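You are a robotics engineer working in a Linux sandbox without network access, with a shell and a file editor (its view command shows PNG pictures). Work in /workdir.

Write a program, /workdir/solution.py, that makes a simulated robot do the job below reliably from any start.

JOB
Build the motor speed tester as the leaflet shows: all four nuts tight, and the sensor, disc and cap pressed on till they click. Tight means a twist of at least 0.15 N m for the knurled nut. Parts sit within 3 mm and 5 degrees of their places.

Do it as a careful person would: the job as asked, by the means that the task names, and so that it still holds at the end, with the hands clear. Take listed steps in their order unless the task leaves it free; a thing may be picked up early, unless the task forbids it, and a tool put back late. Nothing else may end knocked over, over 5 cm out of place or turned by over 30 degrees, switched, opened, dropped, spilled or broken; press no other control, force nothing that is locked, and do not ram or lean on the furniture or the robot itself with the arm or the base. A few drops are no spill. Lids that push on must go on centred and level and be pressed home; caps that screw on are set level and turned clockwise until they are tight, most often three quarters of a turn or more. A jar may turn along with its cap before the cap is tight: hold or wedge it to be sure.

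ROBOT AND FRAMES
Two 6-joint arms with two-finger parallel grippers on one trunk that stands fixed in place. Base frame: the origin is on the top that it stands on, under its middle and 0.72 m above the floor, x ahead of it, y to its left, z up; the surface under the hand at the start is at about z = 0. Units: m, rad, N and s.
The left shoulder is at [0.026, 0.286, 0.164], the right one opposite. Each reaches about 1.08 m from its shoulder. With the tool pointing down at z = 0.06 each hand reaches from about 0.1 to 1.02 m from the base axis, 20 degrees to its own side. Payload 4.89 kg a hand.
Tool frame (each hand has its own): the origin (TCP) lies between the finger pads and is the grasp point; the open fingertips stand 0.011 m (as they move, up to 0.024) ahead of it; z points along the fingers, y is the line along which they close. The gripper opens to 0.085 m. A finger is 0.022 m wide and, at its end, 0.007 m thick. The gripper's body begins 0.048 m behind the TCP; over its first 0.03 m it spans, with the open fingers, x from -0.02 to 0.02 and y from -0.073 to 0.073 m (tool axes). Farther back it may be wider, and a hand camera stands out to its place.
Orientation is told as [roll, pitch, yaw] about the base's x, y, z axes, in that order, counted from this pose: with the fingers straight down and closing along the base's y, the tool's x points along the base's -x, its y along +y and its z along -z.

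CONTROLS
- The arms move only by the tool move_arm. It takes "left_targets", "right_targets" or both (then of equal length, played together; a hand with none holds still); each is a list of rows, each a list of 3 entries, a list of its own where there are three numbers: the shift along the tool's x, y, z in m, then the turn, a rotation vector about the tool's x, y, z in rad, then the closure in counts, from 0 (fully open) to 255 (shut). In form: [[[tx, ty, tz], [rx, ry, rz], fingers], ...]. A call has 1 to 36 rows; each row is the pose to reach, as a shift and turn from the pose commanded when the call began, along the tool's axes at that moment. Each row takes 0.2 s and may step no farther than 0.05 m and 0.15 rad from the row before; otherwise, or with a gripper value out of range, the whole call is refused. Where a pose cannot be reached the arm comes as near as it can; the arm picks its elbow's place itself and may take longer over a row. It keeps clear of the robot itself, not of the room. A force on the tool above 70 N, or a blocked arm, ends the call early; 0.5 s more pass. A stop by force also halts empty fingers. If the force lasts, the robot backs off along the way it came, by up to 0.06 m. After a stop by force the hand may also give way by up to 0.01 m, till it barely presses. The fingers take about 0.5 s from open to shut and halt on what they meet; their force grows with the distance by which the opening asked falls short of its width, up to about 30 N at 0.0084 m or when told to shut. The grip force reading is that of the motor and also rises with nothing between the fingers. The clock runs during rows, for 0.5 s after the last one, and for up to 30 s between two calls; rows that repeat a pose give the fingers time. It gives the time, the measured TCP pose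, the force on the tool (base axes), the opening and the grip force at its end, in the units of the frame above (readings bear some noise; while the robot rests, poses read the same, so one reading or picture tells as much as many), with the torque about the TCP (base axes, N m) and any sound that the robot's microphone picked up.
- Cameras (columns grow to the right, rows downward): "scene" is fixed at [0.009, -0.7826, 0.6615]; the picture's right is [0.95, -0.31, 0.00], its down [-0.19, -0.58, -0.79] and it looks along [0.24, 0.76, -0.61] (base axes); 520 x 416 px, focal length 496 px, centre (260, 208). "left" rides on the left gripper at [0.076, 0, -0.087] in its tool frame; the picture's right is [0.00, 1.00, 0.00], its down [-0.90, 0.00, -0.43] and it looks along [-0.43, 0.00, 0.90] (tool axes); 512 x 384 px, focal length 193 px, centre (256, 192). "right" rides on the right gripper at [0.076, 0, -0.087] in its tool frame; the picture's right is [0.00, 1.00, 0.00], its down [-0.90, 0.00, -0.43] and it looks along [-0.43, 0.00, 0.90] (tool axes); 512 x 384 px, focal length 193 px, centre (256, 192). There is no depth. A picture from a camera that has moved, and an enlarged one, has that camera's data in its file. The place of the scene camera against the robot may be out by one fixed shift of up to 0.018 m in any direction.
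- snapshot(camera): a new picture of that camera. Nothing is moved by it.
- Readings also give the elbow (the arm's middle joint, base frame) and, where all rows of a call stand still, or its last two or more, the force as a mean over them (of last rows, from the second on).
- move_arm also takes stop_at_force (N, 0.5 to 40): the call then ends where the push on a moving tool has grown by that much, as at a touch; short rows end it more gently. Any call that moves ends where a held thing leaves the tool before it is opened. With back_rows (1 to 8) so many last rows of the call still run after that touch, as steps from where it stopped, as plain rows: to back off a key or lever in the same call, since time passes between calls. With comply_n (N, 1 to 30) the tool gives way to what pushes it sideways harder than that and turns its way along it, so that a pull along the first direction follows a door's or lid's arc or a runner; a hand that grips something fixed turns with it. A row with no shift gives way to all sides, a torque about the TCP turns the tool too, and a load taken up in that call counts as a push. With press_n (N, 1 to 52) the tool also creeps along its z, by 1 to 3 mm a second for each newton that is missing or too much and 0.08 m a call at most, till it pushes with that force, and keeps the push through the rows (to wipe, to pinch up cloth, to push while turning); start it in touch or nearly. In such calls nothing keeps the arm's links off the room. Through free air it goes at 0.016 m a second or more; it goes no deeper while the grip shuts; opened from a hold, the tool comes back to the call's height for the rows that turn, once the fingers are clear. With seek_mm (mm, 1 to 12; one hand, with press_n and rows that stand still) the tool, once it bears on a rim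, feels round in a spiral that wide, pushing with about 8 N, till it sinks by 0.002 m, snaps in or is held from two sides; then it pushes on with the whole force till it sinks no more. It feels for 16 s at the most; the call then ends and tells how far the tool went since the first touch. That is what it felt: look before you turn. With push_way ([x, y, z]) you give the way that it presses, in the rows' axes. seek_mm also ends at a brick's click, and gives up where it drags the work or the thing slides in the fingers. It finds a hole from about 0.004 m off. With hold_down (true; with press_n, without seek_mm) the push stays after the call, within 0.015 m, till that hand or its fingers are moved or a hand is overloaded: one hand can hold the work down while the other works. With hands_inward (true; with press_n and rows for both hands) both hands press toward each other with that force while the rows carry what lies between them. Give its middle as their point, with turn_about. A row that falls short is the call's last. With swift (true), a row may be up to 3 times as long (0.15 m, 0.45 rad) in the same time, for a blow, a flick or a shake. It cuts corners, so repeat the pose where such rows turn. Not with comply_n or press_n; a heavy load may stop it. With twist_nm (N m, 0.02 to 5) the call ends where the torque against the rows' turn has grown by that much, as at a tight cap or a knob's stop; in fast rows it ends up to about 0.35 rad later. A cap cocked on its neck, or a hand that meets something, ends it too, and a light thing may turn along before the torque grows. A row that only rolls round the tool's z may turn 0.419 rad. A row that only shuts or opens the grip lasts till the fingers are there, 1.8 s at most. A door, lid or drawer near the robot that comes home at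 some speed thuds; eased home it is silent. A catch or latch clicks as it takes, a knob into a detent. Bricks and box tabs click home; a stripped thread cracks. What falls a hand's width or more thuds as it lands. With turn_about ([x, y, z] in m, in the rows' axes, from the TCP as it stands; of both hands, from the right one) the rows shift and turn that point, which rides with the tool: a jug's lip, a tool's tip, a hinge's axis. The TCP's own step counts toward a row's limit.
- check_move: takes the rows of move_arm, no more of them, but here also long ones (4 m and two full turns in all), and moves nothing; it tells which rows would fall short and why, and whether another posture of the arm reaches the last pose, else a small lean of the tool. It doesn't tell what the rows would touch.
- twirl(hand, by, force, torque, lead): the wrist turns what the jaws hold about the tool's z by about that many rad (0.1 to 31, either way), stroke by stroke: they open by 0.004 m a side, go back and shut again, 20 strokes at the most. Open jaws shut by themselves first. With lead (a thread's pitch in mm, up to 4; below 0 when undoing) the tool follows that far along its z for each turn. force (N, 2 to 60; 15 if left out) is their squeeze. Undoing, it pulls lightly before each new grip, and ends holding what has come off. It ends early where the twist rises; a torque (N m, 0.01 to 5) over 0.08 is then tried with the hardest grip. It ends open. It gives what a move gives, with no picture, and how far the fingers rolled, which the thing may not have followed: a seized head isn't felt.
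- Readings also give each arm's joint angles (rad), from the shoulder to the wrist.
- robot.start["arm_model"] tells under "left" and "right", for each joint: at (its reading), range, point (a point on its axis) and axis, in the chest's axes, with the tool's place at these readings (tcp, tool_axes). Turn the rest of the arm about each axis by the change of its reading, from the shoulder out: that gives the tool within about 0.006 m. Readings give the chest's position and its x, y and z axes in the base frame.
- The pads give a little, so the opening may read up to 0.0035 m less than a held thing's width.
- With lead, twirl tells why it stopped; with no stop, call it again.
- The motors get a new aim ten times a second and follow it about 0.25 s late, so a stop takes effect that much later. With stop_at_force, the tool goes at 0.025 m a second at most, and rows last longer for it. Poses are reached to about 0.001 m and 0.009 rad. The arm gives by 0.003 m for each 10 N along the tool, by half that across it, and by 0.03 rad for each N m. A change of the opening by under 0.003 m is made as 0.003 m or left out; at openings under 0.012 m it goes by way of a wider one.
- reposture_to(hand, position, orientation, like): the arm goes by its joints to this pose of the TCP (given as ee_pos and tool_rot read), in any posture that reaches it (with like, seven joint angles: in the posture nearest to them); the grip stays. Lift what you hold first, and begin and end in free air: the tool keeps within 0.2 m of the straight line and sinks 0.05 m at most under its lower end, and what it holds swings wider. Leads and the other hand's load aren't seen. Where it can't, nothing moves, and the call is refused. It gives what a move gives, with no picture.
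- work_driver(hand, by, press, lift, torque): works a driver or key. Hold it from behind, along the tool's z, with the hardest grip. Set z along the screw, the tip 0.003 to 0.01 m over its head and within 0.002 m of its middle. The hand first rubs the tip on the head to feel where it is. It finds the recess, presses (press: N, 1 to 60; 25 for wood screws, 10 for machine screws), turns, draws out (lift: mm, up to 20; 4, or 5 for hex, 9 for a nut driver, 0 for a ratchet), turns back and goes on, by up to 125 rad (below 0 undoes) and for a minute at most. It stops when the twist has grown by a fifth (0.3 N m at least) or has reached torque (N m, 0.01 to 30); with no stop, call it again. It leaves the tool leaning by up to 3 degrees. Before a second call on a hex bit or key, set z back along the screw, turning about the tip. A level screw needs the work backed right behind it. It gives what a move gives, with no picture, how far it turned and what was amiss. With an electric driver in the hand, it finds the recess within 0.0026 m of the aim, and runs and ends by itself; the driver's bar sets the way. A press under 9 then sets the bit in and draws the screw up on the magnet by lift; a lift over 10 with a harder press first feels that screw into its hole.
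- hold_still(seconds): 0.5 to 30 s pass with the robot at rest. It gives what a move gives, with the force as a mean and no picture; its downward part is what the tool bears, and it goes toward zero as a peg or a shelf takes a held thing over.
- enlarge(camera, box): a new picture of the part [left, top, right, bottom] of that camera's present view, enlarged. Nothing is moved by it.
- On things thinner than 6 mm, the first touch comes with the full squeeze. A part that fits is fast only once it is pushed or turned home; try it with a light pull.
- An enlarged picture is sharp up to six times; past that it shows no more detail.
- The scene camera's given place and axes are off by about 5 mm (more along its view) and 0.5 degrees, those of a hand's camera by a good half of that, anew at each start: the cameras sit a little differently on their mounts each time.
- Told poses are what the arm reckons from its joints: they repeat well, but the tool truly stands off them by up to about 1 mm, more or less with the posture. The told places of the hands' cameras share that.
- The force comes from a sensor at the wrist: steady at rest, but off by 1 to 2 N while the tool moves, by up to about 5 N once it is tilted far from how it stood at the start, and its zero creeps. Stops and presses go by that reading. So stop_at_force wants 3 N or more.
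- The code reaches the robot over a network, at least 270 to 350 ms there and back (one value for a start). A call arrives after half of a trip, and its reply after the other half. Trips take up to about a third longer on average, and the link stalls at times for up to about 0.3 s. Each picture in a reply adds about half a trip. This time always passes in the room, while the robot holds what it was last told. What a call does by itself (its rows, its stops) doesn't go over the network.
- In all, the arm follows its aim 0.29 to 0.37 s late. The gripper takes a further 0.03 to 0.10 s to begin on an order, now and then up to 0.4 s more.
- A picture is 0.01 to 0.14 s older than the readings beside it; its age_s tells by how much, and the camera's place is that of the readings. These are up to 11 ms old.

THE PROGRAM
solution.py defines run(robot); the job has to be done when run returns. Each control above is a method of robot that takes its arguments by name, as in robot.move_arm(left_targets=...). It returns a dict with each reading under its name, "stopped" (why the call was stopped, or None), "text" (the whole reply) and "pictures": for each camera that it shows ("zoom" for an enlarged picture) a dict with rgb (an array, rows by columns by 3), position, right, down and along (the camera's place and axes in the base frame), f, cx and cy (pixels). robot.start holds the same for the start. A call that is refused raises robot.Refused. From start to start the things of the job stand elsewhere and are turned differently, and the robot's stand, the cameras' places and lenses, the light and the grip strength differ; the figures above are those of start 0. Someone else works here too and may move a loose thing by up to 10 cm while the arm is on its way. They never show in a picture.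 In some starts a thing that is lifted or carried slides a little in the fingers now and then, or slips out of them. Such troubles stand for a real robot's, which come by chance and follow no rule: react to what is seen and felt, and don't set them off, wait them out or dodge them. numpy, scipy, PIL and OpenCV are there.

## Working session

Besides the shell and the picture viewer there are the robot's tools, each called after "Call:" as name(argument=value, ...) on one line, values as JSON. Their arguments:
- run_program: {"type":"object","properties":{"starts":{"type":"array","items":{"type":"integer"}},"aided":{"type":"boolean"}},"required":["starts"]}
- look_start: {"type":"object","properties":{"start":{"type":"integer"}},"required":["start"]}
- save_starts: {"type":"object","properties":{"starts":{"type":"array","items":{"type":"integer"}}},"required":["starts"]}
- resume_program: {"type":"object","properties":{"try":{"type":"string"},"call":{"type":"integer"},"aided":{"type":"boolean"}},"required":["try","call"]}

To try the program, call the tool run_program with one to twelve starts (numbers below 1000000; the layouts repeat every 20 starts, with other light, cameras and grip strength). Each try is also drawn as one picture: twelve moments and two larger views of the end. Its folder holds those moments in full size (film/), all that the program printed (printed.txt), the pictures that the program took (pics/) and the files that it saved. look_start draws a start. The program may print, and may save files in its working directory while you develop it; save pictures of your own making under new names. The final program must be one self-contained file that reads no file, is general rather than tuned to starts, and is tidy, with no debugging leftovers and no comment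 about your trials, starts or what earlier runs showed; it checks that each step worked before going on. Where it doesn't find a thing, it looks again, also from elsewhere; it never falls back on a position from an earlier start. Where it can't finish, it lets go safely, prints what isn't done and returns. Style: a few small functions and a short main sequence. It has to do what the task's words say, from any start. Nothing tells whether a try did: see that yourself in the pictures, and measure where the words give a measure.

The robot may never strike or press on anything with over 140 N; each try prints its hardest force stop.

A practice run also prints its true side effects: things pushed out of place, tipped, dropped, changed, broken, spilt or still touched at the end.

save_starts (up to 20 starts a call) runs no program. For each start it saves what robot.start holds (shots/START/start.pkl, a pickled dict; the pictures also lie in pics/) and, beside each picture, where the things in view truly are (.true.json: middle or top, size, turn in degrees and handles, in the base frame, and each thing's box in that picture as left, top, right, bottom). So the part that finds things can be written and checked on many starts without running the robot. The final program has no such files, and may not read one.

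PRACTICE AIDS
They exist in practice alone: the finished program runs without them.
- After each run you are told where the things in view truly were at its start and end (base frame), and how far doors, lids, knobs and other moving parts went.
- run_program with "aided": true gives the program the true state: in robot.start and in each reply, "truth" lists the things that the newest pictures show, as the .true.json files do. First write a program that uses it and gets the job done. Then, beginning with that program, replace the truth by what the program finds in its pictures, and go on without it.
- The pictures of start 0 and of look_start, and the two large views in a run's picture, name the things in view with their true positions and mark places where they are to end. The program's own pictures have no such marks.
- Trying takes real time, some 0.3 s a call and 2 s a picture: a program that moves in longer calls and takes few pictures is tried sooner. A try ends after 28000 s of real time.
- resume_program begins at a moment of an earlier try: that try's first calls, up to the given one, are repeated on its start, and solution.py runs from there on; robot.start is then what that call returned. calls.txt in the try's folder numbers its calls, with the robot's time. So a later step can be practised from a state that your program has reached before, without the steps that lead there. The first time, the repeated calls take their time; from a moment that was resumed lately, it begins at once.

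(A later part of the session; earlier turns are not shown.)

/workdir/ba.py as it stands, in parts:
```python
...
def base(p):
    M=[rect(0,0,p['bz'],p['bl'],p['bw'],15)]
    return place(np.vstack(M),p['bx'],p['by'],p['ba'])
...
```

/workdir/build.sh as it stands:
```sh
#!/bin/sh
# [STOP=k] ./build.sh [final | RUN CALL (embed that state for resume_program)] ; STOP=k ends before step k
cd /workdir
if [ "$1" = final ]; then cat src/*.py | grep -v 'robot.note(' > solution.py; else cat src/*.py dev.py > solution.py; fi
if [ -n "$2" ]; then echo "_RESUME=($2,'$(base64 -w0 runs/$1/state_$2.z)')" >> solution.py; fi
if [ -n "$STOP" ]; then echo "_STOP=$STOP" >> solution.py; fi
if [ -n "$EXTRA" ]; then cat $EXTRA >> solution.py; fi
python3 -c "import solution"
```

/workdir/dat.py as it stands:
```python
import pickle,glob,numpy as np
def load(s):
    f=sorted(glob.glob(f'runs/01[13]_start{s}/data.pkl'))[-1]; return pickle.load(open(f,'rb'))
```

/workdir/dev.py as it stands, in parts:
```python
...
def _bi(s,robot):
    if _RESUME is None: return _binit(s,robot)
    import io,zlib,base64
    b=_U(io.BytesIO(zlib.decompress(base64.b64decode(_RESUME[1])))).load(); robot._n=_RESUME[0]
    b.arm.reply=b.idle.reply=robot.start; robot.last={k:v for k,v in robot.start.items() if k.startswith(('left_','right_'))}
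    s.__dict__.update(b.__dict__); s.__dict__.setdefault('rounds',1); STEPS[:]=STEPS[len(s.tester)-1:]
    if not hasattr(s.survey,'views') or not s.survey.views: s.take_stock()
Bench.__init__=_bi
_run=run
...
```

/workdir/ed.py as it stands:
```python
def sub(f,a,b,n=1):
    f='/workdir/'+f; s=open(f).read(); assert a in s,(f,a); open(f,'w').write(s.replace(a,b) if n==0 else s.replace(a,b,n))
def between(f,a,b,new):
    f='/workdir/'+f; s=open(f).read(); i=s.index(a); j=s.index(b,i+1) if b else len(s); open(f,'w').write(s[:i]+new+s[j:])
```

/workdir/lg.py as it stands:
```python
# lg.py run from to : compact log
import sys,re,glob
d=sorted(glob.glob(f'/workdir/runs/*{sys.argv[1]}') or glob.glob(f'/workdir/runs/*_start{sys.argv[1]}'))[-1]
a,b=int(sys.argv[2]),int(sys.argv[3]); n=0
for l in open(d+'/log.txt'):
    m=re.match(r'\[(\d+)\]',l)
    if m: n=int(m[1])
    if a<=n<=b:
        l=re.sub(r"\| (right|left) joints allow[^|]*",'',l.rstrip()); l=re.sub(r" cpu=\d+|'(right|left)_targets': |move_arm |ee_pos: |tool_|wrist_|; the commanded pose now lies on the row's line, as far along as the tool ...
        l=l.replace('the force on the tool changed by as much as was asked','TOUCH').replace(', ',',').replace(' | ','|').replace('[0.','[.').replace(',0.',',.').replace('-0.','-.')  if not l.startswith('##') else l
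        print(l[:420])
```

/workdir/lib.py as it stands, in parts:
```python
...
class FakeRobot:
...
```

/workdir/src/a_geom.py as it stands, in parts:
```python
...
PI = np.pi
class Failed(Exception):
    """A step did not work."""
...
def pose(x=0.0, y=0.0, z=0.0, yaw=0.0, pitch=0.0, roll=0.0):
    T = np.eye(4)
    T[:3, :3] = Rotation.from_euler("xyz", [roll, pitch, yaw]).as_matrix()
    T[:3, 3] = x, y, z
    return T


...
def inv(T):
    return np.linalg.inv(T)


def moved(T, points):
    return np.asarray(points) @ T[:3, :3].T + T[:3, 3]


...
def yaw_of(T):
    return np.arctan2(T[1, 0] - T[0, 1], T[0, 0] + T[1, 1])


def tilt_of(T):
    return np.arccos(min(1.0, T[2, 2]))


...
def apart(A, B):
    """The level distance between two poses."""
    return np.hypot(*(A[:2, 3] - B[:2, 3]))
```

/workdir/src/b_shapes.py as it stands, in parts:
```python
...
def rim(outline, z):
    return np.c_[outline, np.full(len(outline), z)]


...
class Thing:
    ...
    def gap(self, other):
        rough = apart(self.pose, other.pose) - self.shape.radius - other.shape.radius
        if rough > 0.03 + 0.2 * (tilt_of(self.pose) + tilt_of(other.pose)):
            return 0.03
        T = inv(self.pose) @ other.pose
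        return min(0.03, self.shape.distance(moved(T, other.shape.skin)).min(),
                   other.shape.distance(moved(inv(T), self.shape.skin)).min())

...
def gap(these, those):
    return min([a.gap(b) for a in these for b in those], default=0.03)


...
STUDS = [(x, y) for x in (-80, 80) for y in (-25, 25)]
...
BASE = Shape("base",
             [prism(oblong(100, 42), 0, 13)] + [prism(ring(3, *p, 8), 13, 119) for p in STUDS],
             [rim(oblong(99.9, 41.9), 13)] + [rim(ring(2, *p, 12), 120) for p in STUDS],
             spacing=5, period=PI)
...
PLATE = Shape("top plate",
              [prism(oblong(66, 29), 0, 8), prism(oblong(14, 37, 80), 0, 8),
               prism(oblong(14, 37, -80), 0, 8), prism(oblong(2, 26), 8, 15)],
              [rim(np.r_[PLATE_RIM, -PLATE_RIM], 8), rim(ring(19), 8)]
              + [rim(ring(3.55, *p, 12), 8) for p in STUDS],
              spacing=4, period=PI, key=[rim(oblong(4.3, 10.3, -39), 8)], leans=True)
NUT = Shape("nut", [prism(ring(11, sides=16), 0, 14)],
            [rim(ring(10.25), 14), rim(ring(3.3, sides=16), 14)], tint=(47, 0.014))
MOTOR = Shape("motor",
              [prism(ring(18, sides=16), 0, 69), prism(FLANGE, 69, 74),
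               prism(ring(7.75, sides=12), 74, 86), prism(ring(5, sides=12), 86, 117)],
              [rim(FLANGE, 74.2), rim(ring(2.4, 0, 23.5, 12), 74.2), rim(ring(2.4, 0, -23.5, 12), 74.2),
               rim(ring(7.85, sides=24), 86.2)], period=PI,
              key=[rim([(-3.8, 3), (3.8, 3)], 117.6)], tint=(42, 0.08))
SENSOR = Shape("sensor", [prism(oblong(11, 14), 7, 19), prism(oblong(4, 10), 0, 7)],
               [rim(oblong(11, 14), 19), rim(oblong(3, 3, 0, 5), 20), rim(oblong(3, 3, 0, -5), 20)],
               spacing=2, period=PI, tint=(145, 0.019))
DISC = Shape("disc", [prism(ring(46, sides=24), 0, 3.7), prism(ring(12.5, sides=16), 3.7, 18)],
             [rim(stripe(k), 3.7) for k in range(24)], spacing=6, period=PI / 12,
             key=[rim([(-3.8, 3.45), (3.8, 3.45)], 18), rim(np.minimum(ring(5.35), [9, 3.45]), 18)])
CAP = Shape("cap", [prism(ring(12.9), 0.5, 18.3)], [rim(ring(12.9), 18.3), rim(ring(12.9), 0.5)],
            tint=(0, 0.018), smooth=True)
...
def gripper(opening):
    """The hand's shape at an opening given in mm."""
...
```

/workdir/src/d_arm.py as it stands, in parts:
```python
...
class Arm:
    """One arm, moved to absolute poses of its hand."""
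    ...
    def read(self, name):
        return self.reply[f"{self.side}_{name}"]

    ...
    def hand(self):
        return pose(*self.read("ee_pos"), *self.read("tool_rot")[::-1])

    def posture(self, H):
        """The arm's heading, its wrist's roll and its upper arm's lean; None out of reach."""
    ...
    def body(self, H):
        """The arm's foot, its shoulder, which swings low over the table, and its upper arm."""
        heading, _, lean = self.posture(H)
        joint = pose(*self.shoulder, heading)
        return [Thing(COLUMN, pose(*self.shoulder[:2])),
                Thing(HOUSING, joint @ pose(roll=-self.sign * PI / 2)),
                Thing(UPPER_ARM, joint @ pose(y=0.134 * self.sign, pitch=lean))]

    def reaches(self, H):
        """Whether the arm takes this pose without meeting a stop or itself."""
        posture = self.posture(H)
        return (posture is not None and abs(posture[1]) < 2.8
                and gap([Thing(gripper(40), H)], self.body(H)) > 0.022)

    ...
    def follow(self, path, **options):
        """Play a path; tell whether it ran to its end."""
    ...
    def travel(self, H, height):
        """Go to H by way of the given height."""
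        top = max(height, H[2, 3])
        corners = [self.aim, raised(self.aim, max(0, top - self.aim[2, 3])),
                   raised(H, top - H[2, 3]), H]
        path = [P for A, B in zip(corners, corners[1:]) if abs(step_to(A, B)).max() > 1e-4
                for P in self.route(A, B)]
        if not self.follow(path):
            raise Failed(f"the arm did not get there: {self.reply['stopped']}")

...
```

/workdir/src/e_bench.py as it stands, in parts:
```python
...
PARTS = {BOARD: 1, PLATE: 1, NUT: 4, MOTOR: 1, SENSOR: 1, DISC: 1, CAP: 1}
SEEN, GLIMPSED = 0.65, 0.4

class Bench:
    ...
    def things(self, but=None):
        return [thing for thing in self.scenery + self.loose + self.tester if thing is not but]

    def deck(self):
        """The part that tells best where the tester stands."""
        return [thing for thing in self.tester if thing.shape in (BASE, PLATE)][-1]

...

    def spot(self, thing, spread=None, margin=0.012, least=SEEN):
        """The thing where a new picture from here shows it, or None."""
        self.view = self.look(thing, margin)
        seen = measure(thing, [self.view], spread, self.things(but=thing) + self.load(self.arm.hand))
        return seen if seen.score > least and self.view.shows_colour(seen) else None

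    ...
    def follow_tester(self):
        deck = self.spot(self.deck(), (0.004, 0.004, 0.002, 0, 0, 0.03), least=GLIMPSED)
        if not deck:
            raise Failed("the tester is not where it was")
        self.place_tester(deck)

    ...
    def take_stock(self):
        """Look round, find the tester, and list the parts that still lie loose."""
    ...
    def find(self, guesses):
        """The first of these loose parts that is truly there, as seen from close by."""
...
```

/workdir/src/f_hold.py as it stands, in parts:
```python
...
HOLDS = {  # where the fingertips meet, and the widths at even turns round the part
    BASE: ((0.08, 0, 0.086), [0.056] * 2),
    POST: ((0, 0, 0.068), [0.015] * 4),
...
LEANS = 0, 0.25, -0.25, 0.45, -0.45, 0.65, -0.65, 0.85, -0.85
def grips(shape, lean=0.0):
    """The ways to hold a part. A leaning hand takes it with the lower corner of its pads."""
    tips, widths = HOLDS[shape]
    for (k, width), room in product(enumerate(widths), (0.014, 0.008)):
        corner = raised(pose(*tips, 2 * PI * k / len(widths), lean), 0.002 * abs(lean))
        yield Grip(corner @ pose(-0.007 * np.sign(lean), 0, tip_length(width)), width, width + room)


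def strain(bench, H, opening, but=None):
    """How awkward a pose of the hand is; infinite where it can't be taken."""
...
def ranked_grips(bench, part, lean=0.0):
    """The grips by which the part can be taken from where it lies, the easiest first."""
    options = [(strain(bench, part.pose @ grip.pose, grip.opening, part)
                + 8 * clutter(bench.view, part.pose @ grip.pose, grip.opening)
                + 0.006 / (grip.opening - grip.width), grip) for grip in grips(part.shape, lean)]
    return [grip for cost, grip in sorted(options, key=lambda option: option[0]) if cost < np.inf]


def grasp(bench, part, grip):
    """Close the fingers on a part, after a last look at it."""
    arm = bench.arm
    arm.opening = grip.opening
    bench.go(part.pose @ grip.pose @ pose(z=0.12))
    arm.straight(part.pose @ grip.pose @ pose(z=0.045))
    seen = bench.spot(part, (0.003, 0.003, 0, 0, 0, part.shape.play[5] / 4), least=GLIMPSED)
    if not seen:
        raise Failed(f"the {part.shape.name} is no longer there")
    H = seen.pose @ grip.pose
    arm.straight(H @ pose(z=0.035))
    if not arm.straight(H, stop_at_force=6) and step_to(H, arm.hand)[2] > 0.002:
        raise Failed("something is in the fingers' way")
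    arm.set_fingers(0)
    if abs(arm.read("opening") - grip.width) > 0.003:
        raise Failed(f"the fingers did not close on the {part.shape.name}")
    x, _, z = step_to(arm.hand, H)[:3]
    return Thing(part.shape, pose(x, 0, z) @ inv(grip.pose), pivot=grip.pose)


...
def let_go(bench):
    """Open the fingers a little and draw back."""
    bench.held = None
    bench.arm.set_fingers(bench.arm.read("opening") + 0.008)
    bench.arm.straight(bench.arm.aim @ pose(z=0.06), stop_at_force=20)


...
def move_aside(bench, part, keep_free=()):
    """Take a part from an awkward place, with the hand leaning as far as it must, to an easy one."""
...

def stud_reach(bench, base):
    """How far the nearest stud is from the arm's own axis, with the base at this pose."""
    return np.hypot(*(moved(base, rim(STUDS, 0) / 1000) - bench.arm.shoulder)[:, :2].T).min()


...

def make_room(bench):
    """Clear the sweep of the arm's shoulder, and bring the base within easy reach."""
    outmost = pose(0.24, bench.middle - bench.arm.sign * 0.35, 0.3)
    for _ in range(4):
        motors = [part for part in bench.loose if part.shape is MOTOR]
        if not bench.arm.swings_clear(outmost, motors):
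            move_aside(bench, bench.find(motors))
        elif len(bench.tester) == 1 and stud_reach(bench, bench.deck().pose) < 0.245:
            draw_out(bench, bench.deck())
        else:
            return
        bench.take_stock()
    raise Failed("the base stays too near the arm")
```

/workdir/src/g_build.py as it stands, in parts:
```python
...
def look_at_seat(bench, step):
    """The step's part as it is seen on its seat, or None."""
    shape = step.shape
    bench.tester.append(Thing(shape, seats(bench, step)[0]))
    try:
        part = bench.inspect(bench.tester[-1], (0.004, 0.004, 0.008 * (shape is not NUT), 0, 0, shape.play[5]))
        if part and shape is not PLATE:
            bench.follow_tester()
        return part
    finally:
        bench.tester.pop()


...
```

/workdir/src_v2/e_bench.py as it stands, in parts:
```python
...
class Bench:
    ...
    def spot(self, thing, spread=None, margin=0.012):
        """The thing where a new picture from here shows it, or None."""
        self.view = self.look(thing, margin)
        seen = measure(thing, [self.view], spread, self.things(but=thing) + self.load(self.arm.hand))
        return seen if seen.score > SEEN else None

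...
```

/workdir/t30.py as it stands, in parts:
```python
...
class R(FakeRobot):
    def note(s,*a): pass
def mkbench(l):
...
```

```bash
cd /workdir && python3 - <<'E'
from ed import *
import re
for f in 'e_bench','f_hold','g_build':
    p=f'src/{f}.py'; s=open(p).read()
    s=s.replace('SEEN, GLIMPSED = 0.65, 0.4','SEEN = 0.45').replace(', least=GLIMPSED','').replace('GLIMPSED','SEEN').replace(', least=SEEN','').replace('seen.score > least','seen.score > SEEN')
    open(p,'w').write(s)
sub('src/g_build.py','''        if part and shape is not PLATE:
            bench.follow_tester()
        return part
''','''        if not part or part.score < 0.65:
            return None
        if shape is not PLATE:
            bench.follow_tester()
        return part
''')
sub('dev.py',"    if not hasattr(s.survey,'views') or not s.survey.views: s.take_stock()\n","    s.survey.candidates=lambda *a:[]\n")
E
grep -n "least" src/*.py; STOP=2 ./build.sh
```

```text
src/b_shapes.py:62:        """How far points (in the shape's own axes) lie outside it, at the least."""
src/c_vision.py:108:            layer, total = layer + np.atleast_3d(picture_of(view, at)) * weight[..., None], total + weight
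src/c_vision.py:212:    """One round of least squares that heeds the prior and pays little heed to stray edges."""
src/e_bench.py:132:                self.hazards = [thing for shape, least in ((BASE, 0.42), (MOTOR, 0.5))
src/e_bench.py:133:                                for thing in near.candidates(shape, 1) if thing.score > least]
src/f_hold.py:180:    least, plan = np.inf, None
src/f_hold.py:182:        if travel > least:
src/f_hold.py:189:        if (travel + 0.06 * len(in_way) < least and gap(hands, big) > 0.01
src/f_hold.py:191:            least, plan = travel + 0.06 * len(in_way), (drag, in_way)
```

Call:
run_program(starts=[21,26,30])

```text
start 21: the program ran to its end; ended at 404 s after 168 calls; force stops 0; side effects: none; picture: runs/019_start21/film.png
truly, at the start (base frame, m): steel base middle [0.265, 0.457, 0.06], turned -16.0 degrees; square post middle [0.383, 0.703, 0.053], turned -121.0 degrees; square post middle [0.42, 0.68, 0.053], turned -121.0 degrees; square post middle [0.36, 0.665, 0.053], turned -121.0 degrees; square post middle [0.397, 0.642, 0.053], turned -121.0 degrees; top plate middle [0.474, 0.412, 0.019], turned 87.0 degrees; test motor middle [0.315, 0.205, 0.059], turned -12.0 degrees; speed sensor middle [0.261, 0.275, 0.01], turned 178.0 degrees; striped disc middle [0.349, 0.309, 0.009], turned -91.0 degrees; shaft cap middle [0.387, 0.209, 0.01], turned -166.0 degrees; knurled nut middle [0.19, 0.669, 0.007], turned -8.0 degrees; knurled nut middle [0.215, 0.766, 0.007], turned 110.0 degrees; knurled nut middle [0.218, 0.602, 0.007], turned 34.0 degrees; knurled nut middle [0.309, 0.564, 0.007], turned -15.0 degrees; fuse middle [0.455, 0.092, 0.016], turned -90.0 degrees; fuse middle [0.491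, 0.092, 0.016], turned -90.0 degrees
truly, at the end (base frame, m): steel base middle [0.277, 0.443, 0.06], turned -22.0 degrees; square post middle [0.383, 0.703, 0.053], turned -121.0 degrees; square post middle [0.42, 0.68, 0.053], turned -121.0 degrees; square post middle [0.36, 0.665, 0.053], turned -121.0 degrees; square post middle [0.397, 0.642, 0.053], turned -121.0 degrees; top plate middle [0.474, 0.412, 0.019], turned 87.0 degrees; test motor middle [0.315, 0.205, 0.059], turned -12.0 degrees; speed sensor middle [0.261, 0.275, 0.01], turned 178.0 degrees; striped disc middle [0.349, 0.309, 0.009], turned -91.0 degrees; shaft cap middle [0.387, 0.209, 0.01], turned -166.0 degrees; knurled nut middle [0.19, 0.669, 0.007], turned -8.0 degrees; knurled nut middle [0.215, 0.766, 0.007], turned 110.0 degrees; knurled nut middle [0.218, 0.602, 0.007], turned 34.0 degrees; knurled nut middle [0.284, 0.635, 0.007], turned -14.0 degrees; peg board middle [0.39, 0.673, 0.013], turned -121.0 degrees; plate rest middle [0.486, 0.442, 0.006], turned -82.0 degrees
While at the post: the part slipped out of the fingers.
While at the post: the part slipped out of the fingers.
While at the post: the part slipped out of the fingers.
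While at the post: the part slipped out of the fingers.
While at the post: the arm did not get there: None.
While at the post: the arm did not get there: None.
While at the post: the arm did not get there: None.
Not fitted: post, post, post, post, top plate, nut, nut, nut, nut, motor, sensor, disc, cap

start 26: the program ran to its end; ended at 1931 s after 811 calls; force stops 0; side effects: none; picture: runs/019_start26/film.png
truly, at the start (base frame, m): steel base middle [0.295, 0.517, 0.06], turned -84.0 degrees; square post middle [0.379, 0.755, 0.053], turned -97.0 degrees; square post middle [0.423, 0.75, 0.053], turned -97.0 degrees; square post middle [0.374, 0.712, 0.053], turned -97.0 degrees; square post middle [0.417, 0.706, 0.053], turned -97.0 degrees; top plate middle [0.142, 0.728, 0.008], turned 102.0 degrees; test motor middle [0.379, 0.325, 0.059], turned 82.0 degrees; speed sensor middle [0.168, 0.311, 0.01], turned 68.0 degrees; striped disc middle [0.27, 0.312, 0.009], turned -89.0 degrees; shaft cap middle [0.199, 0.415, 0.01], turned 96.0 degrees; knurled nut middle [0.311, 0.847, 0.007], turned -35.0 degrees; knurled nut middle [0.369, 0.838, 0.007], turned -90.0 degrees; knurled nut middle [0.42, 0.643, 0.007], turned -138.0 degrees; knurled nut middle [0.321, 0.708, 0.007], turned 135.0 degrees; orange banana plug middle [0.229, 0.955, 0.006], turned -90.0 degrees; orange banana plug middle [0.229, 0.985, 0.006], turned -90.0 degrees
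truly, at the end (base frame, m): steel base middle [0.302, 0.527, 0.06], turned -89.0 degrees; square post middle [0.379, 0.755, 0.053], turned -97.0 degrees; square post middle [0.423, 0.75, 0.053], turned -97.0 degrees; square post middle [0.374, 0.712, 0.053], turned -97.0 degrees; square post middle [0.417, 0.706, 0.053], turned -97.0 degrees; top plate middle [0.142, 0.728, 0.008], turned 102.0 degrees; test motor middle [0.379, 0.325, 0.059], turned 82.0 degrees; speed sensor middle [0.168, 0.311, 0.01], turned 68.0 degrees; striped disc middle [0.27, 0.312, 0.009], turned -89.0 degrees; shaft cap middle [0.199, 0.415, 0.01], turned 96.0 degrees; knurled nut middle [0.311, 0.847, 0.007], turned -35.0 degrees; knurled nut middle [0.369, 0.838, 0.007], turned -90.0 degrees; knurled nut middle [0.42, 0.643, 0.007], turned -138.0 degrees; knurled nut middle [0.321, 0.708, 0.007], turned 135.0 degrees; plate rest middle [0.42, 0.55, 0.006], turned -90.0 degrees; speed tester leaflet middle [0.569, 0.582, 0.133], turned -90.0 degrees
While at the post: the base stays too near the arm.
While at the post: the base stays too near the arm.
While at the post: the part slipped out of the fingers.
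While at the post: the base stays too near the arm.
While at the post: the base stays too near the arm.
While at the post: the base stays too near the arm.
While at the post: the base stays too near the arm.
Not fitted: post, post, post, post, top plate, nut, nut, nut, nut, motor, sensor, disc, cap

start 30: the program ran to its end; ended at 477 s after 204 calls; force stops 0; side effects: none; picture: runs/019_start30/film.png
truly, at the start (base frame, m): steel base middle [0.316, 0.502, 0.06], turned 51.0 degrees; square post middle [0.352, 0.698, 0.053], turned -100.0 degrees; square post middle [0.395, 0.69, 0.053], turned -100.0 degrees; square post middle [0.344, 0.655, 0.053], turned -100.0 degrees; square post middle [0.387, 0.647, 0.053], turned -100.0 degrees; top plate middle [0.471, 0.444, 0.02], turned -91.0 degrees; test motor middle [0.234, 0.337, 0.059], turned 102.0 degrees; speed sensor middle [0.33, 0.205, 0.01], turned 88.0 degrees; striped disc middle [0.436, 0.257, 0.009], turned -15.0 degrees; knurled nut middle [0.22, 0.709, 0.007], turned -135.0 degrees; knurled nut middle [0.493, 0.673, 0.007], turned -6.0 degrees; knurled nut middle [0.227, 0.817, 0.007], turned 132.0 degrees; knurled nut middle [0.17, 0.515, 0.007], turned 180.0 degrees; fuse middle [0.491, 0.092, 0.016], turned -90.0 degrees; fuse middle [0.455, 0.092, 0.016], turned -90.0 degrees; control board leaflet middle [0.626, -0.09, 0.133], turned -90.0 degrees
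truly, at the end (base frame, m): steel base middle [0.289, 0.524, 0.06], turned 74.0 degrees; square post middle [0.352, 0.698, 0.053], turned -100.0 degrees; square post middle [0.395, 0.69, 0.053], turned -100.0 degrees; square post middle [0.344, 0.655, 0.053], turned -100.0 degrees; square post middle [0.387, 0.647, 0.053], turned -100.0 degrees; top plate middle [0.471, 0.444, 0.02], turned -91.0 degrees; test motor middle [0.36, 0.335, 0.059], turned 180.0 degrees; speed sensor middle [0.33, 0.205, 0.01], turned 88.0 degrees; striped disc middle [0.436, 0.257, 0.009], turned -15.0 degrees; knurled nut middle [0.22, 0.709, 0.007], turned -135.0 degrees; knurled nut middle [0.493, 0.673, 0.007], turned -6.0 degrees; knurled nut middle [0.227, 0.817, 0.007], turned 132.0 degrees; knurled nut middle [0.17, 0.515, 0.007], turned 180.0 degrees; peg board middle [0.37, 0.673, 0.013], turned -100.0 degrees; plate rest middle [0.471, 0.444, 0.006], turned -91.0 degrees; speed tester leaflet middle [0.63, 0.537, 0.133], turned -93.0 degrees
While at the post: the part slipped out of the fingers.
While at the post: the part slipped out of the fingers.
While at the post: the part slipped out of the fingers.
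While at the post: the part slipped out of the fingers.
While at the post: the part slipped out of the fingers.
While at the post: the part slipped out of the fingers.
While at the post: the part slipped out of the fingers.
Not fitted: post, post, post, post, top plate, nut, nut, nut, nut, motor, sensor, disc, cap
```

```bash
cd /workdir; for r in 21 26 30; do echo == $r; grep -E -A9 '^## DRAG' runs/019_start$r/log.txt | grep DRAG | head -4 | cut -c1-150; n=$(grep -E '^\[.*draw_out' runs/019_start$r/log.txt | grep -v '/' | head -1); grep -E -A1 '^\[[0-9]+\].*(draw_out>|draw_out/grasp/set_f)' runs/019_start$r/log.txt | grep -v '^--' | head -8 | cut -c1-330; done
```

```text
== 21
## DRAG <base [264.9, 457.3, 0.0] yaw-15.4 tilt0.0 s0.00> [0.015, -0.03, -1.0472] <nut [308.0, 564.0, 0.0] yaw0.0 tilt0.0 s0.91>
## DRAG <base [271.5, 464.1, 0.1] yaw-9.3 tilt0.0 s0.00> [-0.0, -0.045, -1.309]
## DRAG <base [276.6, 465.9, 0.1] yaw-7.4 tilt0.0 s0.00> [-0.0, -0.06, -1.309]
## DRAG <base [281.8, 464.5, 0.1] yaw-7.8 tilt0.0 s0.00> [-0.015, -0.045, -1.309]
[46] move_arm {'left_targets': '2 rows last [0.0, 0.0, -0.0] [0.0, 0.0, -0.0] 255'} <draw_out/grasp/set_fingers> cpu=18
    time: 108.1 | ee_pos: [0.3424, 0.4354, 0.1059] | tool_rot: [-0.003, 0.0, -0.269] | force: [1.9, 0.4, 0.0] | mean force: [-0.63, -0.64, 1.28] | wrist_torque: [-0.06, 0.08, 0.14] | opening: 0.0559 | grip_force: 36.6 | left joints allow a turn about the tool's z of: [2.094, -3.84]
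[47] move_arm {'left_targets': '30 rows last [-0.022, -0.0249, 0.0001] [-0.001, 0.0, 1.047] 255'} <get_ready/make_room/draw_out> cpu=18
    time: 111.2 | ee_pos: [0.3474, 0.4252, 0.1071] | tool_rot: [-0.003, -0.002, -0.616] | force: [3.3, 2.1, 0.2] | wrist_torque: [0.08, -0.1, -0.03] | opening: 0.0059 | grip_force: 36.2 | left joints allow a turn about the tool's z of: [1.92, -4.189] | stopped in row 11 (left hand): the held thing left the tool; the commanded po
[69] move_arm {'left_targets': '2 rows last [0.0, -0.0, -0.0] [-0.0, -0.0, 0.0] 255'} <draw_out/grasp/set_fingers> cpu=32
    time: 164.0 | ee_pos: [0.3502, 0.4507, 0.1062] | tool_rot: [0.0, 0.0, -0.161] | force: [1.0, -3.6, 0.5] | mean force: [0.62, -2.95, 0.5] | wrist_torque: [0.02, -0.07, 0.04] | opening: 0.0559 | grip_force: 36.9 | left joints allow a turn about the tool's z of: [2.269, -3.665]
[70] move_arm {'left_targets': '31 rows last [-0.0065, -0.0392, -0.0019] [-0.0, -0.0, 1.151] 255'} <get_ready/make_room/draw_out> cpu=32
    time: 168.0 | ee_pos: [0.3498, 0.4322, 0.1071] | tool_rot: [-0.002, -0.003, -0.681] | force: [0.4, 0.6, 0.2] | wrist_torque: [0.0, -0.05, -0.03] | opening: 0.0059 | grip_force: 36.2 | left joints allow a turn about the tool's z of: [1.745, -4.189] | stopped in row 15 (left hand): the held thing left the tool; the commanded p
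== 26
## DRAG <base [295.5, 517.3, 0.0] yaw96.4 tilt0.0 s0.00> [-0.0, -0.0, 0.2618]
## DRAG <base [295.3, 517.1, -0.1] yaw96.6 tilt0.0 s0.00> [-0.0, -0.0, 0.2618]
## DRAG <base [295.1, 517.1, -0.0] yaw96.7 tilt0.0 s0.00> [-0.0, -0.0, 0.2618]
## DRAG <base [294.9, 517.4, -0.0] yaw96.9 tilt0.0 s0.00> [-0.0, -0.0, 0.2618]
[32] move_arm {'left_targets': '2 rows last [0.0, 0.0, -0.0] [0.0, 0.0, 0.0] 255'} <draw_out/grasp/set_fingers> cpu=16
    time: 76.3 | ee_pos: [0.2868, 0.5962, 0.1065] | tool_rot: [0.0, 0.0, 1.682] | force: [0.6, -1.3, 3.9] | mean force: [0.0, -0.92, 2.67] | wrist_torque: [0.04, 0.4, -0.01] | opening: 0.0559 | grip_force: 33.5 | left joints allow a turn about the tool's z of: [3.491, -2.443]
[33] move_arm {'left_targets': '11 rows last [-0.0003, 0.0001, 0.0002] [0.0, -0.0, -0.262] 255'} <get_ready/make_room/draw_out> cpu=16
    time: 79.4 | ee_pos: [0.2862, 0.5969, 0.1073] | tool_rot: [0.0, 0.0, 1.948] | force: [-0.5, -0.8, 2.6] | wrist_torque: [0.08, 0.05, -0.02] | opening: 0.054 | grip_force: 28.1 | left joints allow a turn about the tool's z of: [3.84, -2.269]
[59] move_arm {'left_targets': '2 rows last [0.0, 0.0, -0.0] [0.0, -0.0, -0.0] 255'} <draw_out/grasp/set_fingers> cpu=30
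    time: 140.5 | ee_pos: [0.2861, 0.596, 0.1062] | tool_rot: [-0.002, 0.0, 1.684] | force: [0.6, 0.2, -0.3] | mean force: [-0.03, -0.75, 0.37] | wrist_torque: [0.01, 0.41, -0.11] | opening: 0.0559 | grip_force: 33.4 | left joints allow a turn about the tool's z of: [3.491, -2.443]
[60] move_arm {'left_targets': '11 rows last [-0.0001, 0.0001, 0.0002] [-0.0, -0.001, -0.262] 255'} <get_ready/make_room/draw_out> cpu=30
    time: 143.6 | ee_pos: [0.2858, 0.5968, 0.107] | tool_rot: [0.0, 0.0, 1.952] | force: [-0.8, -1.8, 5.2] | wrist_torque: [0.01, 0.07, 0.01] | opening: 0.054 | grip_force: 27.8 | left joints allow a turn about the tool's z of: [3.84, -2.269]
== 30
## DRAG <base [315.7, 501.0, 0.0] yaw51.0 tilt0.0 s0.00> [-0.03, -0.0, 0.7854]
## DRAG <base [303.4, 514.4, 0.1] yaw63.4 tilt0.0 s0.00> [-0.0, -0.015, 0.5236]
## DRAG <base [294.2, 522.8, 0.1] yaw71.1 tilt0.0 s0.00> [-0.0, -0.03, 0.5236]
## DRAG <base [286.7, 526.3, -0.3] yaw76.6 tilt0.0 s0.00> [0.045, -0.03, 0.2618]
[54] move_arm {'left_targets': '2 rows last [-0.0, 0.0, -0.0] [0.0, -0.0, 0.0] 255'} <draw_out/grasp/set_fingers> cpu=25
    time: 120.7 | ee_pos: [0.3656, 0.563, 0.1062] | tool_rot: [0.0, 0.0, 0.892] | force: [0.9, -0.2, -0.1] | mean force: [-1.09, -0.03, 0.68] | wrist_torque: [-0.01, -0.09, -0.11] | opening: 0.056 | grip_force: 39.2 | left joints allow a turn about the tool's z of: [2.967, -2.967]
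[55] move_arm {'left_targets': '24 rows last [0.0186, 0.0232, 0.0001] [-0.0, -0.0, -0.785] 255'} <get_ready/make_room/draw_out> cpu=25
    time: 124.0 | ee_pos: [0.3539, 0.5628, 0.1086] | tool_rot: [-0.003, 0.0, 1.259] | force: [-1.2, -0.8, -0.7] | wrist_torque: [0.04, -0.12, 0.0] | opening: 0.0 | grip_force: 31.2 | left joints allow a turn about the tool's z of: [3.316, -2.618] | stopped in row 12 (left hand): the held thing left the tool; the commanded pose i
[81] move_arm {'left_targets': '2 rows last [-0.0, 0.0, -0.0] [0.0, -0.0, -0.0] 255'} <draw_out/grasp/set_fingers> cpu=39
    time: 184.7 | ee_pos: [0.3388, 0.5853, 0.1061] | tool_rot: [-0.002, 0.002, 1.106] | force: [-1.6, 0.2, 0.7] | mean force: [-0.1, 0.53, 1.01] | wrist_torque: [-0.12, -0.26, 0.32] | opening: 0.056 | grip_force: 38.9 | left joints allow a turn about the tool's z of: [3.142, -2.793]
[82] move_arm {'left_targets': '17 rows last [0.0127, -0.0069, 0.0001] [-0.0, -0.0, -0.523] 255'} <get_ready/make_room/draw_out> cpu=39
    time: 187.7 | ee_pos: [0.3414, 0.5771, 0.1095] | tool_rot: [0.003, -0.002, 1.417] | force: [-0.7, 0.0, -0.4] | wrist_torque: [-0.04, -0.09, -0.02] | opening: 0.0 | grip_force: 31.7 | left joints allow a turn about the tool's z of: [3.491, -2.443] | stopped in row 10 (left hand): the held thing left the tool; the commanded po
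```

```bash
cd /workdir && grep -n -B3 'did not get there' runs/019_start21/log.txt | head -12 | cut -c1-600; python3 lg.py 019_start21 1 45 | grep -E '^##|^\[' | cut -c1-170 | grep -vE 'snapshot|enlarge' | head -60
```

```text
244-## M inspect [130] <base [277.0, 457.3, 1.0] yaw-12.1 tilt0.0 s0.21> d [-3.8, -7.8, 0.9] [0.0, 0.0, -4.3]
245-[131] move_arm {'left_targets': '18 rows last [0.0814, 0.047, 0.0001] [0.0, -0.0, -2.094] 213'} <inspect/go/travel> cpu=64
246-    time: 314.5 | ee_pos: [0.2381, 0.4809, 0.2494] | tool_rot: [0.0, -0.003, 2.669] | force: [0.3, -0.3, 0.2] | wrist_torque: [0.05, 0.03, 0.02] | opening: 0.014 | grip_force: 0.1 | left hand out of reach, approached as far as the arm can: row 16 (row 16: the arm would meet the robot's body; short by 0.004 m and 0.087 rad) | left joints allow a turn about the tool's z of: [4.538, -1.396]
247:## FAILED the arm did not get there: None
--
273-## M inspect [147] <base [276.2, 456.8, -0.9] yaw-12.2 tilt0.0 s0.20> d [-4.5, -8.5, -1.0] [0.0, 0.0, -4.5]
274-[148] move_arm {'left_targets': '18 rows last [0.0814, 0.0469, -0.0001] [-0.0, 0.0, -2.095] 189'} <inspect/go/travel> cpu=72
275-    time: 356.1 | ee_pos: [0.2387, 0.4806, 0.2495] | tool_rot: [-0.002, 0.004, 2.663] | force: [0.9, 0.2, -0.4] | wrist_torque: [-0.01, 0.11, 0.0] | opening: 0.0219 | grip_force: 0.0 | left hand out of reach, approached as far as the arm can: row 16 (row 16: the arm would meet the robot's body; short by 0.004 m and 0.087 rad) | left joints allow a turn about the tool's z of: [4.538, -1.396]
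276:## FAILED the arm did not get there: None
--
302-## M inspect [164] <base [276.5, 457.1, 0.1] yaw-12.2 tilt0.0 s0.21> d [-4.2, -8.1, 0.0] [0.0, 0.0, -4.5]
303-[165] move_arm {'left_targets': '18 rows last [0.0815, 0.047, 0.0] [0.0, 0.0, -2.094] 165'} <inspect/go/travel> cpu=79
[1] {8 rows last [.1368,-.1587,-.0803] [.0,.002,.001] 0} <get_ready/stand_aside/travel>
[2] {22 rows last [.203,-.732,-.0016] [.002,.0,1.4] 0} <get_ready/stand_aside/travel>
[3] {13 rows last [.1629,-.4377,-.0189] [-.0,.18,-.0] 0} <look_round/go/travel>
[5] {7 rows last [-.2168,.0001,-.0389] [-.001,.001,-.001] 0} <look_round/go/travel>
[7] {9 rows last [.0002,.2898,-.0002] [.0,-.001,.001] 0} <look_round/go/travel>
[9] {7 rows last [.2164,-.0001,.0395] [.0,.001,.0] 0} <look_round/go/travel>
[11] {11 rows last [-.2164,.2901,-.0395] [-.0,.001,.0] 0} <look_round/go/travel>
[13] {7 rows last [.2165,-.0001,.0395] [.0,.0,-.0] 0} <look_round/go/travel>
[15] {8 rows last [-.0069,-.2735,.0311] [.071,-.171,-.783] 0} <inspect/go/travel>
## M inspect [16] <base [263.4, 455.5, 1.0] yaw164.5 tilt0.0 s0.94> d [-2.0, 2.1, 1.0] [0.0, 0.0, -0.7]
[17] {5 rows last [.0107,-.0027,-.1001] [.0,.0,.0] 0} <calibrate_on/go/travel>
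[19] {16 rows last [.0584,-.0525,.1001] [-.0,-.0,1.832] 0} <calibrate_on/go/travel>
[21] {16 rows last [.1359,.0343,.0] [.0,-.0,-1.832] 0} <calibrate_on/go/travel>
[23] {5 rows last [.02,-.1516,-.0] [.0,-.0,.262] 0} <calibrate_on/go/travel>
[25] {14 rows last [.0543,.1243,.0] [.0,-.0,-1.571] 0} <calibrate_on/go/travel>
## M calibrate [18] <base [264.1, 455.6, 0.7] yaw164.5 tilt0.3 s0.98> d [-0.6, -0.3, 0.7] [-0.1, 0.3, -0.0]
## M calibrate [20] <base [263.5, 459.0, 0.7] yaw164.5 tilt0.3 s0.97> d [0.9, -3.4, 0.7] [0.3, 0.1, 0.0]
## M calibrate [22] <base [263.7, 455.3, 1.1] yaw164.5 tilt0.3 s0.94> d [-0.4, 0.1, 1.1] [-0.0, 0.3, -0.0]
## M calibrate [24] <base [263.4, 455.8, 0.4] yaw164.5 tilt0.3 s0.99> d [0.1, -0.3, 0.4] [-0.0, 0.3, -0.0]
## M calibrate [26] <base [266.2, 455.5, 0.7] yaw164.5 tilt0.3 s0.94> d [-2.7, -0.8, 0.7] [-0.3, -0.0, 0.0]
## CAL <base [264.9, 457.3, 0.0] yaw164.6 tilt0.0 s0.00> [-0.7, 2.8, 2.0, 3.7, 3.5, -0.0]
## STOCK peg b(390,672)0.70 top p(474,412)0.89 nut(218,602)0.92 nut(214,766)0.91 nut(308,564)0.91 nut(190,670)0.91 motor(314,206)0.60 senso(260,276)0.68 disc(348,310)0.56
## DRAG <base [264.9, 457.3, 0.0] yaw-15.4 tilt0.0 s0.00> [0.015, -0.03, -1.0472] <nut [308.0, 564.0, 0.0] yaw0.0 tilt0.0 s0.91>
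[27] {10 rows last [-.0432,-.1373,.0759] [-.0,-.0,1.047] 0} <inspect/go/travel>
## M inspect [28] <nut [308.8, 564.2, 0.0] yaw0.0 tilt0.0 s1.00> d [0.8, 0.2, 0.0] [0.0, 0.0, 0.0]
[29] {4 rows last [.0508,-.0006,.0261] [.0,-.0,.0] 147} <grasp/go/travel>
[30] {3 rows last [-.0001,-.0,.0749] [.0,-.0,-.0] 147} <pick/grasp/straight>
## M grasp [31] <nut [308.9, 564.6, 0.0] yaw0.0 tilt0.0 s1.00> d [0.1, 0.4, 0.0] [0.0, 0.0, 0.0]
[32] {2 rows last [-.0004,.0,.0101] [.0,-.0,-.0] 147} <pick/grasp/straight>
[33] {2 rows last [-.0,-.0,.0351] [.0,-.0,-.0] 147,stop_at_force: 6} <pick/grasp/straight>
[34] {2 rows last [-.0,.0,-.0] [.0,.0,.0] 255} <pick/grasp/set_fingers>
[35] {2 rows last [.0,.0,-.025] [-.0,.0,-.0] 255,stop_at_force: 15} <move_aside/pick/straight>
[36] {3 rows last [-.0,-.0,-.055] [.0,-.0,.0] 255} <move_aside/pick/straight>
[37] {8 rows last [-.0493,.0558,.0399] [.0,-.0,.0] 255} <put_down/go/travel>
[38] {3 rows last [-.0001,-.0001,.045] [.0,-.0,.001] 255,stop_at_force: 4} <move_aside/put_down/straight>
[39] {2 rows last [-.0,.0,-.0] [-.0,.0,-.0] 167} <put_down/let_go/set_fingers>
[40] {3 rows last [-.0,.0,-.06] [-.0,.0,-.0] 167,stop_at_force: 20} <put_down/let_go/straight>
[41] {16 rows last [.145,-.1484,-.1384] [-.001,-.003,1.32] 45} <grasp/go/travel>
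[42] {3 rows last [.0,-.0002,.075] [-.001,-.0,.0] 45} <draw_out/grasp/straight>
## M grasp [43] <base [265.2, 457.2, 0.0] yaw-15.4 tilt0.0 s0.96> d [0.4, 0.0, 0.0] [0.0, 0.0, 0.0]
[44] {2 rows last [-.0004,-.0001,.0102] [-.001,.0,-.0] 45} <draw_out/grasp/straight>
[45] {2 rows last [-.0001,.0001,.0351] [-.0,-.0,-.0] 45,stop_at_force: 6} <draw_out/grasp/straight>
```

```bash
cd /workdir && grep -B1 -h "meet the robot" runs/01[4-9]*/log.txt | grep -o 'ee_pos[^|]*| tool_rot[^|]*\|opening: [0-9.]*\|short by[^)]*' | paste - - - | sort | uniq | head; python3 - <<'E'
from lib import *
a=Arm(FakeRobot(1),'left')
H=pose(0.2381, 0.4809, 0.2494,2.669)
print(a.posture(H),[round(gap([Thing(gripper(14),H)],[b]),3) for b in a.body(H)])
H2=H@pose(yaw=.087); print([round(gap([Thing(gripper(40),H2)],[b]),3) for b in a.body(H2)])
m=FakeRobot(1).start['arm_model']['left']; print(np.round(m['point'],3))
E
grep -A1 '^\[131\]' runs/019_start21/log.txt | tail -1 | cut -c1-50; grep '^131' runs/019_start21/calls.txt
```

```text
ee_pos: [0.238, 0.481, 0.2493] | tool_rot: [0.0, -0.002, 2.669] 	opening: 0.03	short by 0.004 m and 0.087 rad
ee_pos: [0.2381, 0.4809, 0.2494] | tool_rot: [0.0, -0.003, 2.669] 	opening: 0.014	short by 0.004 m and 0.087 rad
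ee_pos: [0.2387, 0.4806, 0.2495] | tool_rot: [-0.002, 0.004, 2.663] 	opening: 0.0219	short by 0.004 m and 0.087 rad
(np.float64(1.1213734028522242), np.float64(1.5476265971477758), np.float64(-0.9684353931191212)) [0.03, 0.03, 0.03]
[0.03, 0.03, 0.03]
[[ 0.06   0.42   0.   ]
 [ 0.148  0.313  0.   ]
 [ 0.148  0.313  0.   ]
 [-0.066  0.308  0.39 ]
 [ 0.237  0.556  0.365]
 [ 0.318  0.458  0.365]
 [ 0.395  0.521  0.265]]
    time: 314.5 | ee_pos: [0.2381, 0.4809, 0.2494]
131 314.5 s move_arm
```

```bash
cd /workdir && python3 - <<'E'
from ed import *
sub('src/d_arm.py','abs(posture[1]) < 2.8\n','abs(posture[1]) < 2.8 and posture[2] > -0.88\n')
sub('src/d_arm.py','''        if not self.follow(path):
            raise Failed(f"the arm did not get there: {self.reply['stopped']}")''','''        if not self.follow(path) and (self.reply["stopped"] or apart(self.aim, H) > 0.03):
            raise Failed("the arm did not get there")''')
f='src/f_hold.py'
sub(f,'BASE: ((0.08, 0, 0.086), [0.056] * 2)','BASE: ((-0.08, 0, 0.045), [0.006] * 2)')
between(f,'def stud_reach','def make_room','''def stud_reach(bench, base, studs=STUDS):
    """How far the nearest of these studs is from the arm's own axis, with the base at this pose."""
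    return np.hypot(*(moved(base, rim(studs, 0) / 1000) - bench.arm.shoulder)[:, :2].T).min()


def swing(bench, base, way):
    """Poses of the base as it turns about its far end, until its near end is in easy reach."""
    path = [base.pose]
    while stud_reach(bench, path[-1], STUDS[:2]) < 0.262 and len(path) < 45:
        path.append(path[-1] @ pose(0.08, yaw=0.045 * way) @ pose(-0.08))
    return path


def stud_grips(bench, base, path):
    """The low grips on a near stud that the hand can keep all along this path."""
    fixed = [thing for thing in bench.things(but=base) if thing.shape.height > 0.04]
    for lean, side in product(LEANS[3:], (0.025, -0.025)):
        for grip in grips(BASE, lean):
            grip.pose = pose(y=side) @ grip.pose
            hands = [Thing(gripper(20), P @ grip.pose) for P in path[::-3]]
            if (strain(bench, base.pose @ grip.pose, grip.opening) < np.inf
                    and all(bench.arm.reaches(hand.pose) for hand in hands) and gap(hands, fixed) > 0.005):
                yield grip


def draw_out(bench, base):
    """Swing the base's near end out to where the hand can stand upright over it."""
    base.pose = min((base.pose, base.pose @ pose(yaw=PI)), key=lambda P: stud_reach(bench, P, STUDS[:2]))
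    plans = []
    for path in swing(bench, base, 1), swing(bench, base, -1):
        swept = [Thing(BASE, P) for P in path[:0:-3]]
        in_way = [thing for thing in bench.things(but=base) if gap(swept, [thing]) < 0.012]
        grip = next(stud_grips(bench, base, path), None)
        if grip and all(thing.shape in (NUT, MOTOR, SENSOR, DISC, CAP) for thing in in_way):
            plans.append((len(path) + 8 * len(in_way), path, swept, in_way, grip))
    if not plans:
        raise Failed("there is no room to draw the base out")
    _, path, swept, in_way, grip = min(plans, key=lambda plan: plan[0])
    bench.robot.note("DRAG", base, len(path), Thing(BASE, path[-1]), Thing(BASE, grip.pose), *in_way)
    for part in in_way:
        move_aside(bench, bench.find([part]), swept)
    hold = grasp(bench, base, grip)
    bench.arm.follow([bench.arm.aim @ hold.pose @ inv(path[0]) @ P @ inv(hold.pose) for P in path])
    base.pose = path[-1]
    let_go(bench)


''')
sub(f,'''    options = [(strain(bench, part.pose @ grip.pose, grip.opening, part)
''','''    options = [(strain(bench, part.pose @ grip.pose, grip.opening, part)
''')
E
cat > t31.py <<'E'
from t30 import *
for l in 1,6,10,5:
    b=mkbench(l); base=b.deck(); t0=time.time()
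    if l==10: b.loose=[t for t in b.loose if t.shape is not MOTOR]
    base.pose = min((base.pose, base.pose @ pose(yaw=PI)), key=lambda P: stud_reach(b, P, STUDS[:2]))
    for path in swing(b, base, 1), swing(b, base, -1):
        swept = [Thing(BASE, P) for P in path[:0:-3]]
        in_way = [(t.shape.name,round(gap(swept,[t]),3)) for t in b.things(but=base) if gap(swept, [t]) < 0.029]
        G=list(stud_grips(b,base,path))
        print(l,len(path),path[-1][:2,3],np.degrees(yaw_of(path[-1])).round(),round(stud_reach(b,path[-1]),3),in_way,[(round(tilt_of(g.pose),2),round(np.sign(g.pose[0,2])),round(g.pose[1,3],3),round(yaw_of(g.pose))) for g in G if g.opening>.015][:5],round(time.time()-t0))
E
python3 t31.py
```

```text
1 38 [0.3272 0.3563] 79.0 0.258 [('motor', np.float64(0.024)), ('sensor', np.float64(-0.006)), ('disc', np.float64(-0.006))] [] 1
1 23 [0.3181 0.5113] -73.0 0.258 [('peg board', np.float64(0.026)), ('disc', np.float64(0.026)), ('nut', np.float64(0.013)), ('nut', np.float64(-0.006))] [(np.float64(0.65), 1, np.float64(0.025), 0)] 2
6 7 [0.3169 0.5221] 111.0 0.264 [] [(np.float64(0.65), 1, np.float64(-0.025), 0)] 2
6 45 [0.2113 0.6205] -17.0 0.212 [('top plate', np.float64(-0.006)), ('cap', np.float64(0.005))] [] 4
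10 14 [0.3587 0.4845] 85.0 0.266 [('peg board', np.float64(0.023)), ('top plate', np.float64(0.023))] [(np.float64(0.65), 1, np.float64(0.025), 0), (np.float64(0.65), 1, np.float64(-0.025), 0)] 1
10 34 [0.3001 0.609 ] -34.0 0.266 [('peg board', np.float64(-0.003)), ('post', np.float64(0.008)), ('post', np.float64(0.022)), ('top plate', np.float64(0.021)), ('nut', np.float64(0.011)), ('nut', np.float64(0.005))] [(np.float64(0.65), 1, np.float64(0.025), 0), (np.float64(0.65), 1, np.float64(-0.025), 0)] 1
5 5 [0.3454 0.4668] 94.0 0.269 [] [(np.float64(0.65), 1, np.float64(0.025), 0), (np.float64(0.65), -1, np.float64(0.025), 3), (np.float64(0.65), 1, np.float64(-0.025), 0), (np.float64(0.65), -1, np.float64(-0.025), 3), (np.float64(0.65), -1, np.float64(0.025), 0)] 2
5 45 [0.2697 0.5859] -29.0 0.223 [('sensor', np.float64(0.027)), ('nut', np.float64(-0.006)), ('nut', np.float64(0.0)), ('nut', np.float64(-0.006))] [(np.float64(0.65), 1, np.float64(-0.025), 0)] 4
```

```bash
cd /workdir && python3 - <<'E'
from ed import *
sub('src/f_hold.py','    base.pose = path[-1]\n','''    end = bench.arm.hand @ hold.pose
    base.pose = pose(*end[:2, 3], 0, yaw_of(end))
''')
E
cat > x_drag.py <<'E'
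ATTEMPTS=2
_fo=Arm.follow
def _fo2(s,path,**o):
    if _sys._getframe(1).f_code.co_name!='draw_out': return _fo(s,path,**o)
    for k in range(0,len(path),5): _fo(s,path[k:k+5],**o)
Arm.follow=_fo2
_do=draw_out; _n=[0]
def draw_out(b,base):
    _n[0]+=1
    if _n[0]>2: raise _Stop
    _do(b,base)
E
STOP=1 EXTRA=x_drag.py ./build.sh
```

```text
(no output)
```

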